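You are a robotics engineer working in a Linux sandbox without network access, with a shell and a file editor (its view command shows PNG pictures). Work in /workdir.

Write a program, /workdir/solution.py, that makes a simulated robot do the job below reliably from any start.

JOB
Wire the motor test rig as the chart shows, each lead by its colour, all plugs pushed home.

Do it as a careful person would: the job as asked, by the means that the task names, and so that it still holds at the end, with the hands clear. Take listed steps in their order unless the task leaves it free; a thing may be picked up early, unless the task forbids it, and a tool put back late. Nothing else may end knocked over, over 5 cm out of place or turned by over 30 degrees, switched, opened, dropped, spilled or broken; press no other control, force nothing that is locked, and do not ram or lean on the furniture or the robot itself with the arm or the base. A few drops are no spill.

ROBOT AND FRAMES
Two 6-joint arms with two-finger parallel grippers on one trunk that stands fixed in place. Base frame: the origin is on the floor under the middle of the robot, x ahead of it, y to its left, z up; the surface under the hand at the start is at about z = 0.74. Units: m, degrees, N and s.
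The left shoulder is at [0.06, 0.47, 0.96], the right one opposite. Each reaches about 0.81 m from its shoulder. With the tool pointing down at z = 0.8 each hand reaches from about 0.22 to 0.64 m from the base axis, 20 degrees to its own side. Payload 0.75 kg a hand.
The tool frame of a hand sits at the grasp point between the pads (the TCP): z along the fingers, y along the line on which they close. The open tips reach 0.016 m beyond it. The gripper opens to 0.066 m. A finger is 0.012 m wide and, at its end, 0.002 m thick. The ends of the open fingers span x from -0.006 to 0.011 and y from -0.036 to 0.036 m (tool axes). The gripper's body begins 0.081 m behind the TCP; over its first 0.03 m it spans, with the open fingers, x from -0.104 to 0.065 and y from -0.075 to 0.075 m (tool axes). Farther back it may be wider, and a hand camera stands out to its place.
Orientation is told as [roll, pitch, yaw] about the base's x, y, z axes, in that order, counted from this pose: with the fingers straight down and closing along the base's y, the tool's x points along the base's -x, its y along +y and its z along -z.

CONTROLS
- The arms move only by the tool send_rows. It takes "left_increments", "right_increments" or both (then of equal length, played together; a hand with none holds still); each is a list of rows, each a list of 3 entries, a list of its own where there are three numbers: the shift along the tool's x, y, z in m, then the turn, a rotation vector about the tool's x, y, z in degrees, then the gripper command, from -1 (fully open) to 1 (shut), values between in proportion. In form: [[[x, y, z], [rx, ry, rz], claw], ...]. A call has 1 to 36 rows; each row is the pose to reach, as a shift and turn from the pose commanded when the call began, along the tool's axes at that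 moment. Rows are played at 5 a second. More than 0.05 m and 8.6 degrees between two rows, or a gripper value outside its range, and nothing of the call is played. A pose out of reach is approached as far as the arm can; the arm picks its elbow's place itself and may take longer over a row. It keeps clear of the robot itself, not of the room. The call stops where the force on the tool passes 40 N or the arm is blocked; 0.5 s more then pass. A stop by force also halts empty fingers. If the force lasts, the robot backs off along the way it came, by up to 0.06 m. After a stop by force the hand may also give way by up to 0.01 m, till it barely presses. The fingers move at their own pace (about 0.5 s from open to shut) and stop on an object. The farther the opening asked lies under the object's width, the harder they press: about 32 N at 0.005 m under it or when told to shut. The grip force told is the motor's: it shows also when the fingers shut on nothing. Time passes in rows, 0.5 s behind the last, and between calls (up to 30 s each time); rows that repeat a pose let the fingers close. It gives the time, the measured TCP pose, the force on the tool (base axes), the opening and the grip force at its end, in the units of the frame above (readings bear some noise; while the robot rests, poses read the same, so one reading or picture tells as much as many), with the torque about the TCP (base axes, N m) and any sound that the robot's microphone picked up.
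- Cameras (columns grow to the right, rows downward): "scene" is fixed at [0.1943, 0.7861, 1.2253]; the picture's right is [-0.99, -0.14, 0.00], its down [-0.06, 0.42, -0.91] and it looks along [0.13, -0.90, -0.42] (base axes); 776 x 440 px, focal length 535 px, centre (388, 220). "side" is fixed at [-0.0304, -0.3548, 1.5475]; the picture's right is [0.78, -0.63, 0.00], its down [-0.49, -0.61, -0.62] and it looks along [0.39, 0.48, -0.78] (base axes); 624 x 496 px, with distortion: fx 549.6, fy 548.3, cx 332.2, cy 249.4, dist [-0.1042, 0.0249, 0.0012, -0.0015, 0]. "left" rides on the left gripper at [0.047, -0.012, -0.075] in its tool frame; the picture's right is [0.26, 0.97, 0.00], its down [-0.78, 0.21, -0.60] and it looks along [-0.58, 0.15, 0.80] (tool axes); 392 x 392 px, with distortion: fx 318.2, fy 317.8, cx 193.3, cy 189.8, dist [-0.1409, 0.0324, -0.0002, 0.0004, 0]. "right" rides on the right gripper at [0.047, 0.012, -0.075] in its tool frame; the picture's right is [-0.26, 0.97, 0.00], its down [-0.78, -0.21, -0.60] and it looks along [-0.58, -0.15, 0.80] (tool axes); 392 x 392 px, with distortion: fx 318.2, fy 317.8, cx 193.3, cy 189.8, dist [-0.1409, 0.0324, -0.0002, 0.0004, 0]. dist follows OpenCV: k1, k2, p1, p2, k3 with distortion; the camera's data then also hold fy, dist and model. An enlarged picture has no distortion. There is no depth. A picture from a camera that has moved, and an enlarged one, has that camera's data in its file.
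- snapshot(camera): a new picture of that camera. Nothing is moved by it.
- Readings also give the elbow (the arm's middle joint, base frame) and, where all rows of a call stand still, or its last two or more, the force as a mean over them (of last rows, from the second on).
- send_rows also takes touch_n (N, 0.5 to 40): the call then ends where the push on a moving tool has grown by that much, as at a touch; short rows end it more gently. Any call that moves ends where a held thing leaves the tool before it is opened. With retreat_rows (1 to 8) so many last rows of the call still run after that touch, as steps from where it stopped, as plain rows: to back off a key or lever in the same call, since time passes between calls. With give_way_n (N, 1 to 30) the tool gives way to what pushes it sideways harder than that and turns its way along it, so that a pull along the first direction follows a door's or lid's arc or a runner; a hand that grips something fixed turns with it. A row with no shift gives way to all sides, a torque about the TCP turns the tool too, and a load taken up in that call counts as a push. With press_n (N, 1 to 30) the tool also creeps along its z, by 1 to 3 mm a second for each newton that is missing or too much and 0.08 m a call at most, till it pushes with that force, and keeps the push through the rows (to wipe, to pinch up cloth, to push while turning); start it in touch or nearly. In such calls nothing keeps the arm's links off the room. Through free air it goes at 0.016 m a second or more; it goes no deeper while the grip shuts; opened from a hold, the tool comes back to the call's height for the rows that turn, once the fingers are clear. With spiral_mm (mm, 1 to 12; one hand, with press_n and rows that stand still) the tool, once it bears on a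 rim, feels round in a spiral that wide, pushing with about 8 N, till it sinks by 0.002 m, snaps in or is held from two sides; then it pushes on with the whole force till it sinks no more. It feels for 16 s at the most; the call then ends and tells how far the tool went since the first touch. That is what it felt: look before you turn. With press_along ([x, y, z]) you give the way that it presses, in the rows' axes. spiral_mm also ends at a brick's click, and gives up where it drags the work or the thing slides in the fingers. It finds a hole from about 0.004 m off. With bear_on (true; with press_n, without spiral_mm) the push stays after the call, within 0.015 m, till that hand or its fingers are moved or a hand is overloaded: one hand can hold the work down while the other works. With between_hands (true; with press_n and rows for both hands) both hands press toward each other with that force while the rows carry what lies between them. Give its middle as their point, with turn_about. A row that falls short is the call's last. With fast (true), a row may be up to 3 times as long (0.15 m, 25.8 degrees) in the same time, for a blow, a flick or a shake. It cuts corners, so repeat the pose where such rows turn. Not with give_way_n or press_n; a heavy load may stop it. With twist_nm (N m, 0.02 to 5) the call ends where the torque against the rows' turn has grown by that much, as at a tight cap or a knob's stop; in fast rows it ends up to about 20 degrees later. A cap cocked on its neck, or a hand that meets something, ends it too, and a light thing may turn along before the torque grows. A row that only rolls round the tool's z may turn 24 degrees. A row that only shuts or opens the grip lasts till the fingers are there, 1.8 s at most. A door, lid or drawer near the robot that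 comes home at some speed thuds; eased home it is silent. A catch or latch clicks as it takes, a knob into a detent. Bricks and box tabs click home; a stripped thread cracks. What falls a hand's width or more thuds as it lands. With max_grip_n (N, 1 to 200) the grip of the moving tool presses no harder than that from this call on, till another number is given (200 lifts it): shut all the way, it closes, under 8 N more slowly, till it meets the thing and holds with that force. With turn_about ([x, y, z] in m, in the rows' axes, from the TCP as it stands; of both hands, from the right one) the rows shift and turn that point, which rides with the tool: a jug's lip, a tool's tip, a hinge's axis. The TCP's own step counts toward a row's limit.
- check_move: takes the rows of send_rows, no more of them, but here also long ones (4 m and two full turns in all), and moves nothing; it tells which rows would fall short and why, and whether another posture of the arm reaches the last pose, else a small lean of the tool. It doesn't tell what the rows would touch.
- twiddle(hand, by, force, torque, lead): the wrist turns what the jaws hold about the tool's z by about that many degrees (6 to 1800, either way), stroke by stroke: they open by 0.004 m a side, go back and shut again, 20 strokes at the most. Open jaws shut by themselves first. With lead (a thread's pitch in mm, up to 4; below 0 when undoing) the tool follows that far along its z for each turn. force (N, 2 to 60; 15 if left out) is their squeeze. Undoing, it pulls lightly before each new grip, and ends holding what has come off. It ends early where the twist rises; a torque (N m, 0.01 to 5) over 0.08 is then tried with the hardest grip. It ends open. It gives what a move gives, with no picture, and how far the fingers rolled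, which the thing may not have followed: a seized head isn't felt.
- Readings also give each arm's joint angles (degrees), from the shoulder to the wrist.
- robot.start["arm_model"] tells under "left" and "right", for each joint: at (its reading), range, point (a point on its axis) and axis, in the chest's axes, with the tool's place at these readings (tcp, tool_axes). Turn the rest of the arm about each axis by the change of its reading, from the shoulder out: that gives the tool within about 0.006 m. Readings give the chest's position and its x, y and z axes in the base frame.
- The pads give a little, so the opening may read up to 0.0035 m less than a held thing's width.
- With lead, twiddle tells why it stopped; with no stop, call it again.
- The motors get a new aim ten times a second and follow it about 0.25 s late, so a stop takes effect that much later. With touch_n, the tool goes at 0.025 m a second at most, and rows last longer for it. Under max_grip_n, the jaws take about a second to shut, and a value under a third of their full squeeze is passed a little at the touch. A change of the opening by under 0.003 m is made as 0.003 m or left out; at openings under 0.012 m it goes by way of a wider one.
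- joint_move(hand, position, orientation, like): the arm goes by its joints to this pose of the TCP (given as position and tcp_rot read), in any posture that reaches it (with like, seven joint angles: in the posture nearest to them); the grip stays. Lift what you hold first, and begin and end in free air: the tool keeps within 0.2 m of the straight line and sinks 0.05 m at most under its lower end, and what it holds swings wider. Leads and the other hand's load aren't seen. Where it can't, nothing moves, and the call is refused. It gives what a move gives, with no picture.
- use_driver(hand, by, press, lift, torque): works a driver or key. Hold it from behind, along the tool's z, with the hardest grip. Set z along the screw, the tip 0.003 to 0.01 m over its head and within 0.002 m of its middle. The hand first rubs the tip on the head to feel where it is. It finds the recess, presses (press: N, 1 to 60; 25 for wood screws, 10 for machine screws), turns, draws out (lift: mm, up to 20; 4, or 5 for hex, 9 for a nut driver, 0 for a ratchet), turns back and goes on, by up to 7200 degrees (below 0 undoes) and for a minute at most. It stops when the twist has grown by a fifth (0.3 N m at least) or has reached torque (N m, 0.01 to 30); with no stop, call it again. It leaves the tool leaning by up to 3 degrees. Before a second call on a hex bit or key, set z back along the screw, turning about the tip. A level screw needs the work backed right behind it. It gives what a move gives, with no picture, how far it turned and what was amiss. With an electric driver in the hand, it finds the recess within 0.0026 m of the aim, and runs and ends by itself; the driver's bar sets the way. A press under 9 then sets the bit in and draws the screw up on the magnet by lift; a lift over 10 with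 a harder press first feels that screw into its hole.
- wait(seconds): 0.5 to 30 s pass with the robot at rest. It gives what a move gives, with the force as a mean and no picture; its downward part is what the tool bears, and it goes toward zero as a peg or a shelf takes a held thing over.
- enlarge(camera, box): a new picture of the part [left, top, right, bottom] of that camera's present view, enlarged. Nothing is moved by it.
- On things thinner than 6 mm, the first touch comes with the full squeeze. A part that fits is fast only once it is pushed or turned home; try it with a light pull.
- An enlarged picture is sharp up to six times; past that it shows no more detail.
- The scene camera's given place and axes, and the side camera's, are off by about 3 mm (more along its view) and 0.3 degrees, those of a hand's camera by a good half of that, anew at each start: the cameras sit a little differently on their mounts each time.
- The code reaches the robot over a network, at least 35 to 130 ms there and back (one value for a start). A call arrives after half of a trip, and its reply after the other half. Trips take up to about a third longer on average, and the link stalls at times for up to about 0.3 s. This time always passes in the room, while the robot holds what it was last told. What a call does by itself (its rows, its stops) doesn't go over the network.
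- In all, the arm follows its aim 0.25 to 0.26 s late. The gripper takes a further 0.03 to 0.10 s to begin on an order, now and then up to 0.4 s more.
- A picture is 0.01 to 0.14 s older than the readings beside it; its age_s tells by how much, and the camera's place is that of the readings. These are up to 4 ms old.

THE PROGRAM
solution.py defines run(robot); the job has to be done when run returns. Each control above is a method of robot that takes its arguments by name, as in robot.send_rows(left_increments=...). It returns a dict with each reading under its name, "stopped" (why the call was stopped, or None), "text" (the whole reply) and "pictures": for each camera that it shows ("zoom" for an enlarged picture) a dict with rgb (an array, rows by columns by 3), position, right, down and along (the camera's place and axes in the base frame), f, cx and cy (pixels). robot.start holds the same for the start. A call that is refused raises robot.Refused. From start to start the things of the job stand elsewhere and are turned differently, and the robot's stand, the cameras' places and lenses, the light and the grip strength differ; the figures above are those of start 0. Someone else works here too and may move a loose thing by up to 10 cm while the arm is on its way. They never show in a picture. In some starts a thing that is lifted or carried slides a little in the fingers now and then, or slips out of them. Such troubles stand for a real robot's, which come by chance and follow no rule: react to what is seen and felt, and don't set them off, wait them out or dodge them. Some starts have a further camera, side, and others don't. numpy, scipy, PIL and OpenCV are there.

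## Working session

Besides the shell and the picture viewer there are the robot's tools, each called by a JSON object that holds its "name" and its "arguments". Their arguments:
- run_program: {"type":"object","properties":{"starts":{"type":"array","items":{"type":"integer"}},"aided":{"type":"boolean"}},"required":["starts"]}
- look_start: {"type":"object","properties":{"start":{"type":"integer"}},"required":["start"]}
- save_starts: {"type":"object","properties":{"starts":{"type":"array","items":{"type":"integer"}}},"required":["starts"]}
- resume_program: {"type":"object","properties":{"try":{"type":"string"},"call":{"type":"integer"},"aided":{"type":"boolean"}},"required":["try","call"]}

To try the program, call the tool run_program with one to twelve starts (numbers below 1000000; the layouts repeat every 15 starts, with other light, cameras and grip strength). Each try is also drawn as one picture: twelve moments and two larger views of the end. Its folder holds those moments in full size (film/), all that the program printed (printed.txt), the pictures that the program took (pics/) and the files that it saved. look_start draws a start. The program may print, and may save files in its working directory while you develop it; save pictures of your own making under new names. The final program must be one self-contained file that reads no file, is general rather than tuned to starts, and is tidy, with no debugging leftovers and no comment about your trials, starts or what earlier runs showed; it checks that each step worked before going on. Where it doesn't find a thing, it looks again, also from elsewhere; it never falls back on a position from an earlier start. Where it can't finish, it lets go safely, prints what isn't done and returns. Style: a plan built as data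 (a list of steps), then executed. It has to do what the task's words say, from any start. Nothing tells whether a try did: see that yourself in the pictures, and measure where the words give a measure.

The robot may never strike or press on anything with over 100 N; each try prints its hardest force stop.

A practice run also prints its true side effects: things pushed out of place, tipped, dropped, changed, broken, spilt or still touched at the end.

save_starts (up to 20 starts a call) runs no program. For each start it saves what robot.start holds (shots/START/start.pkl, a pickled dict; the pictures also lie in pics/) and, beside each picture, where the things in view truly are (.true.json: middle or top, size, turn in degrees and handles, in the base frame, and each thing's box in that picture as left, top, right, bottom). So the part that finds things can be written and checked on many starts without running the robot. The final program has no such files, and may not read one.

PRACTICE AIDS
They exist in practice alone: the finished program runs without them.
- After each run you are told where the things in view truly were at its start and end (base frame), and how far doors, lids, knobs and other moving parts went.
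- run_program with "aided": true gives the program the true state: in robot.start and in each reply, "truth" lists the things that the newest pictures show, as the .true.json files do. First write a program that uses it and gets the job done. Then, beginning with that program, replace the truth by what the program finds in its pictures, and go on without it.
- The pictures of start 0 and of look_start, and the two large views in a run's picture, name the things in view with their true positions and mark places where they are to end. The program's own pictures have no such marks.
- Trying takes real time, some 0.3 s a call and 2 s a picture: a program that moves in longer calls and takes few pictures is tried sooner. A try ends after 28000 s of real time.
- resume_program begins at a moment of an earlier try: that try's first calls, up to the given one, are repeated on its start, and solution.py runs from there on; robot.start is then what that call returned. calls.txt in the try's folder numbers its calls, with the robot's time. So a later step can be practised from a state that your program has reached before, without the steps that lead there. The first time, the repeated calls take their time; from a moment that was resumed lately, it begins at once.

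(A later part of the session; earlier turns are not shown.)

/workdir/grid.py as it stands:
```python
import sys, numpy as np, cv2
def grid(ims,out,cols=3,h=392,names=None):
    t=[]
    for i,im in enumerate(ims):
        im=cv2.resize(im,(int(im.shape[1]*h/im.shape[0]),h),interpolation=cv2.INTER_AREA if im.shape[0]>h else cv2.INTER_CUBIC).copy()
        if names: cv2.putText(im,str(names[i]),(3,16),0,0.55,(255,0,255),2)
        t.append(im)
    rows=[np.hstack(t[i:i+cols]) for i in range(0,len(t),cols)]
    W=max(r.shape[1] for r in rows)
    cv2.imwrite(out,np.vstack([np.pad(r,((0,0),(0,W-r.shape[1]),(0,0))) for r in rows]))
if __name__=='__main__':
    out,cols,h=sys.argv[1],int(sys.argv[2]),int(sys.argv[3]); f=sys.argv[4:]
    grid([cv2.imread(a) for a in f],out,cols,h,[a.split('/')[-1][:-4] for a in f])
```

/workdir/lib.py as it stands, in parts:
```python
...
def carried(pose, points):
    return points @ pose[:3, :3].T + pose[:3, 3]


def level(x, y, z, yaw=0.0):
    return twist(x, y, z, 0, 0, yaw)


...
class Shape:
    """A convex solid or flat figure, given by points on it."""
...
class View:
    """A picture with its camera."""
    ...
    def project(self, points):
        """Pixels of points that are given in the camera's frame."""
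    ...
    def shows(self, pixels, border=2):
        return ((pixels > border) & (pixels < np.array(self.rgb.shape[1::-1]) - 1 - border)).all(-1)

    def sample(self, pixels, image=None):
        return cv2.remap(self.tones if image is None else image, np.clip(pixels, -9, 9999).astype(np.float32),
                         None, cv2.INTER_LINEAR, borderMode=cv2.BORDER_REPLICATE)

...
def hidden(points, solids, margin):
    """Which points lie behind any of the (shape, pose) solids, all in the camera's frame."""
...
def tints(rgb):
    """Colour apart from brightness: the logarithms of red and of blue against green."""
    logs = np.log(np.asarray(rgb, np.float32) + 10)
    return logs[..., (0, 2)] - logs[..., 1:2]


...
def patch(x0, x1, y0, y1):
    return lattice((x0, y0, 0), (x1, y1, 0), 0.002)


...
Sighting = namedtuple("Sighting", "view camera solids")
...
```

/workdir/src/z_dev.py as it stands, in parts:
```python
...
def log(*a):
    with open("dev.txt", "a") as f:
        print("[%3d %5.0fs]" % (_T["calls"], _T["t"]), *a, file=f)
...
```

```bash
cd /workdir && cat > topan.py <<'EOF'
import builtins
builtins.log=lambda *a:None; builtins.mm=builtins.six=builtins.truth_gap=lambda *a:0
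from lib import *
import pickle,sys,glob
from grid import grid
def load(f):
    d=pickle.load(open(f,'rb')); v=View.__new__(View); v.__dict__.update(d['view'])
    v.tones=cv2.GaussianBlur(np.sqrt(v.rgb.astype(np.float32)/255),(0,0),0.8)
    return Sighting(v,d['camera'],[(Shape(p),q) for p,q in d['solids']]),d
if __name__=='__main__':
    ims=[]
    for f in sys.argv[1:]:
        s,d=load(f)
        for c,T in d['truth'].items():
            for p in T:
                p=level(-.003,0,0)@p
                if p[2,3]>.015: continue
                pts=carried(inv(s.camera)@p,patch(-.012,.012,-.004,.004)+(0,0,.005)); px=s.view.project(pts)
                if not s.view.shows(px).all() or hidden(pts,s.solids,.002).any(): continue
                rgb=np.median(s.view.sample(px[None],s.view.rgb)[0],0)
                g=np.median(s.view.sample(s.view.project(carried(inv(s.camera)@p,patch(-.02,.02,-.025,.025)))[None],s.view.rgb)[0],0)
                t=tints(rgb)-tints(g); print(f[-7:-4],c,rgb,g,'chroma %.2f hue %.0f dark %.2f'%(np.hypot(*t),np.degrees(np.arctan2(t[1],t[0])),np.log((g[1]+10)/(rgb[1]+10))))
                u,v=px.mean(0).astype(int); ims.append(cv2.resize(np.pad(s.view.rgb,((40,40),(40,40),(0,0)))[v:v+80,u:u+80,::-1],(200,200),interpolation=cv2.INTER_CUBIC))
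    grid(ims,'v/a.png',8,200)
EOF
python3 topan.py runs/013_start0/tops/{0*,1*,20*,27*,329}.pkl
```

```text
025 yellow [255. 255. 189.] [175. 208. 198.] chroma 0.29 hue -56 dark -0.20
027 yellow [255. 255. 182.] [181. 219. 202.] chroma 0.30 hue -53 dark -0.15
027 yellow [255. 255. 166.] [175. 210. 194.] chroma 0.38 hue -63 dark -0.19
027 blue [166. 210. 255.] [181.5 219.  221. ] chroma 0.18 hue 104 dark 0.04
029 black [164. 180. 192.] [190.  229.  226.5] chroma 0.12 hue 39 dark 0.23
029 blue [162. 206. 255.] [191.  229.5 229. ] chroma 0.21 hue 104 dark 0.10
029 blue [130. 183. 255.] [175. 213. 210.] chroma 0.36 hue 112 dark 0.14
032 black [111. 126. 136.] [138. 172. 170.] chroma 0.12 hue 42 dark 0.29
032 black [107. 121. 131.] [132.5 164.5 162. ] chroma 0.13 hue 44 dark 0.29
034 red [225. 165. 169.] [168. 197. 195.] chroma 0.45 hue 4 dark 0.17
036 red [225. 142. 148.] [155. 180. 179.] chroma 0.58 hue 4 dark 0.22
038 black [123. 138. 148.] [146. 183. 181.] chroma 0.13 hue 36 dark 0.27
038 black [119. 134. 145.] [147. 183. 181.] chroma 0.13 hue 41 dark 0.29
072 black [118. 134. 144.] [144. 180. 178.] chroma 0.12 hue 40 dark 0.28
106 red [219. 158. 162.] [166. 191. 189.] chroma 0.44 hue 4 dark 0.18
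106 red [218. 144. 148.] [155.  179.5 178. ] chroma 0.53 hue 4 dark 0.21
108 red [217. 136. 141.] [149. 173. 172.] chroma 0.58 hue 4 dark 0.23
168 red [230. 149. 153.] [164. 191. 189.] chroma 0.56 hue 4 dark 0.23
205 yellow [255. 255. 175.] [185. 224. 204.] chroma 0.33 hue -56 dark -0.12
205 blue [179. 224. 255.] [202. 243. 243.] chroma 0.13 hue 106 dark 0.08
205 blue [161. 209. 255.] [190. 229. 228.] chroma 0.21 hue 110 dark 0.09
207 blue [171. 219. 255.] [199. 240. 240.] chroma 0.16 hue 111 dark 0.09
207 blue [135. 190. 255.] [182. 221. 219.] chroma 0.32 hue 115 dark 0.14
209 yellow [255. 255. 172.] [177. 214. 199.] chroma 0.36 hue -59 dark -0.17
209 yellow [255. 255. 161.] [171. 206. 189.] chroma 0.40 hue -64 dark -0.20
209 blue [161. 205. 255.] [176. 213. 215.] chroma 0.21 hue 103 dark 0.04
272 blue [171. 215. 255.] [193. 232. 234.] chroma 0.16 hue 105 dark 0.07
274 blue [153. 197. 255.] [181.5 219.  219. ] chroma 0.25 hue 104 dark 0.10
276 yellow [255. 255. 172.] [172. 208. 193.] chroma 0.35 hue -59 dark -0.20
276 yellow [252. 237. 117.] [161. 193. 184.] chroma 0.66 hue -70 dark -0.20
329 yellow [255. 255. 193.] [173. 207. 202.] chroma 0.30 hue -55 dark -0.20
329 yellow [255. 255. 167.] [163. 194. 180.] chroma 0.37 hue -64 dark -0.26
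```

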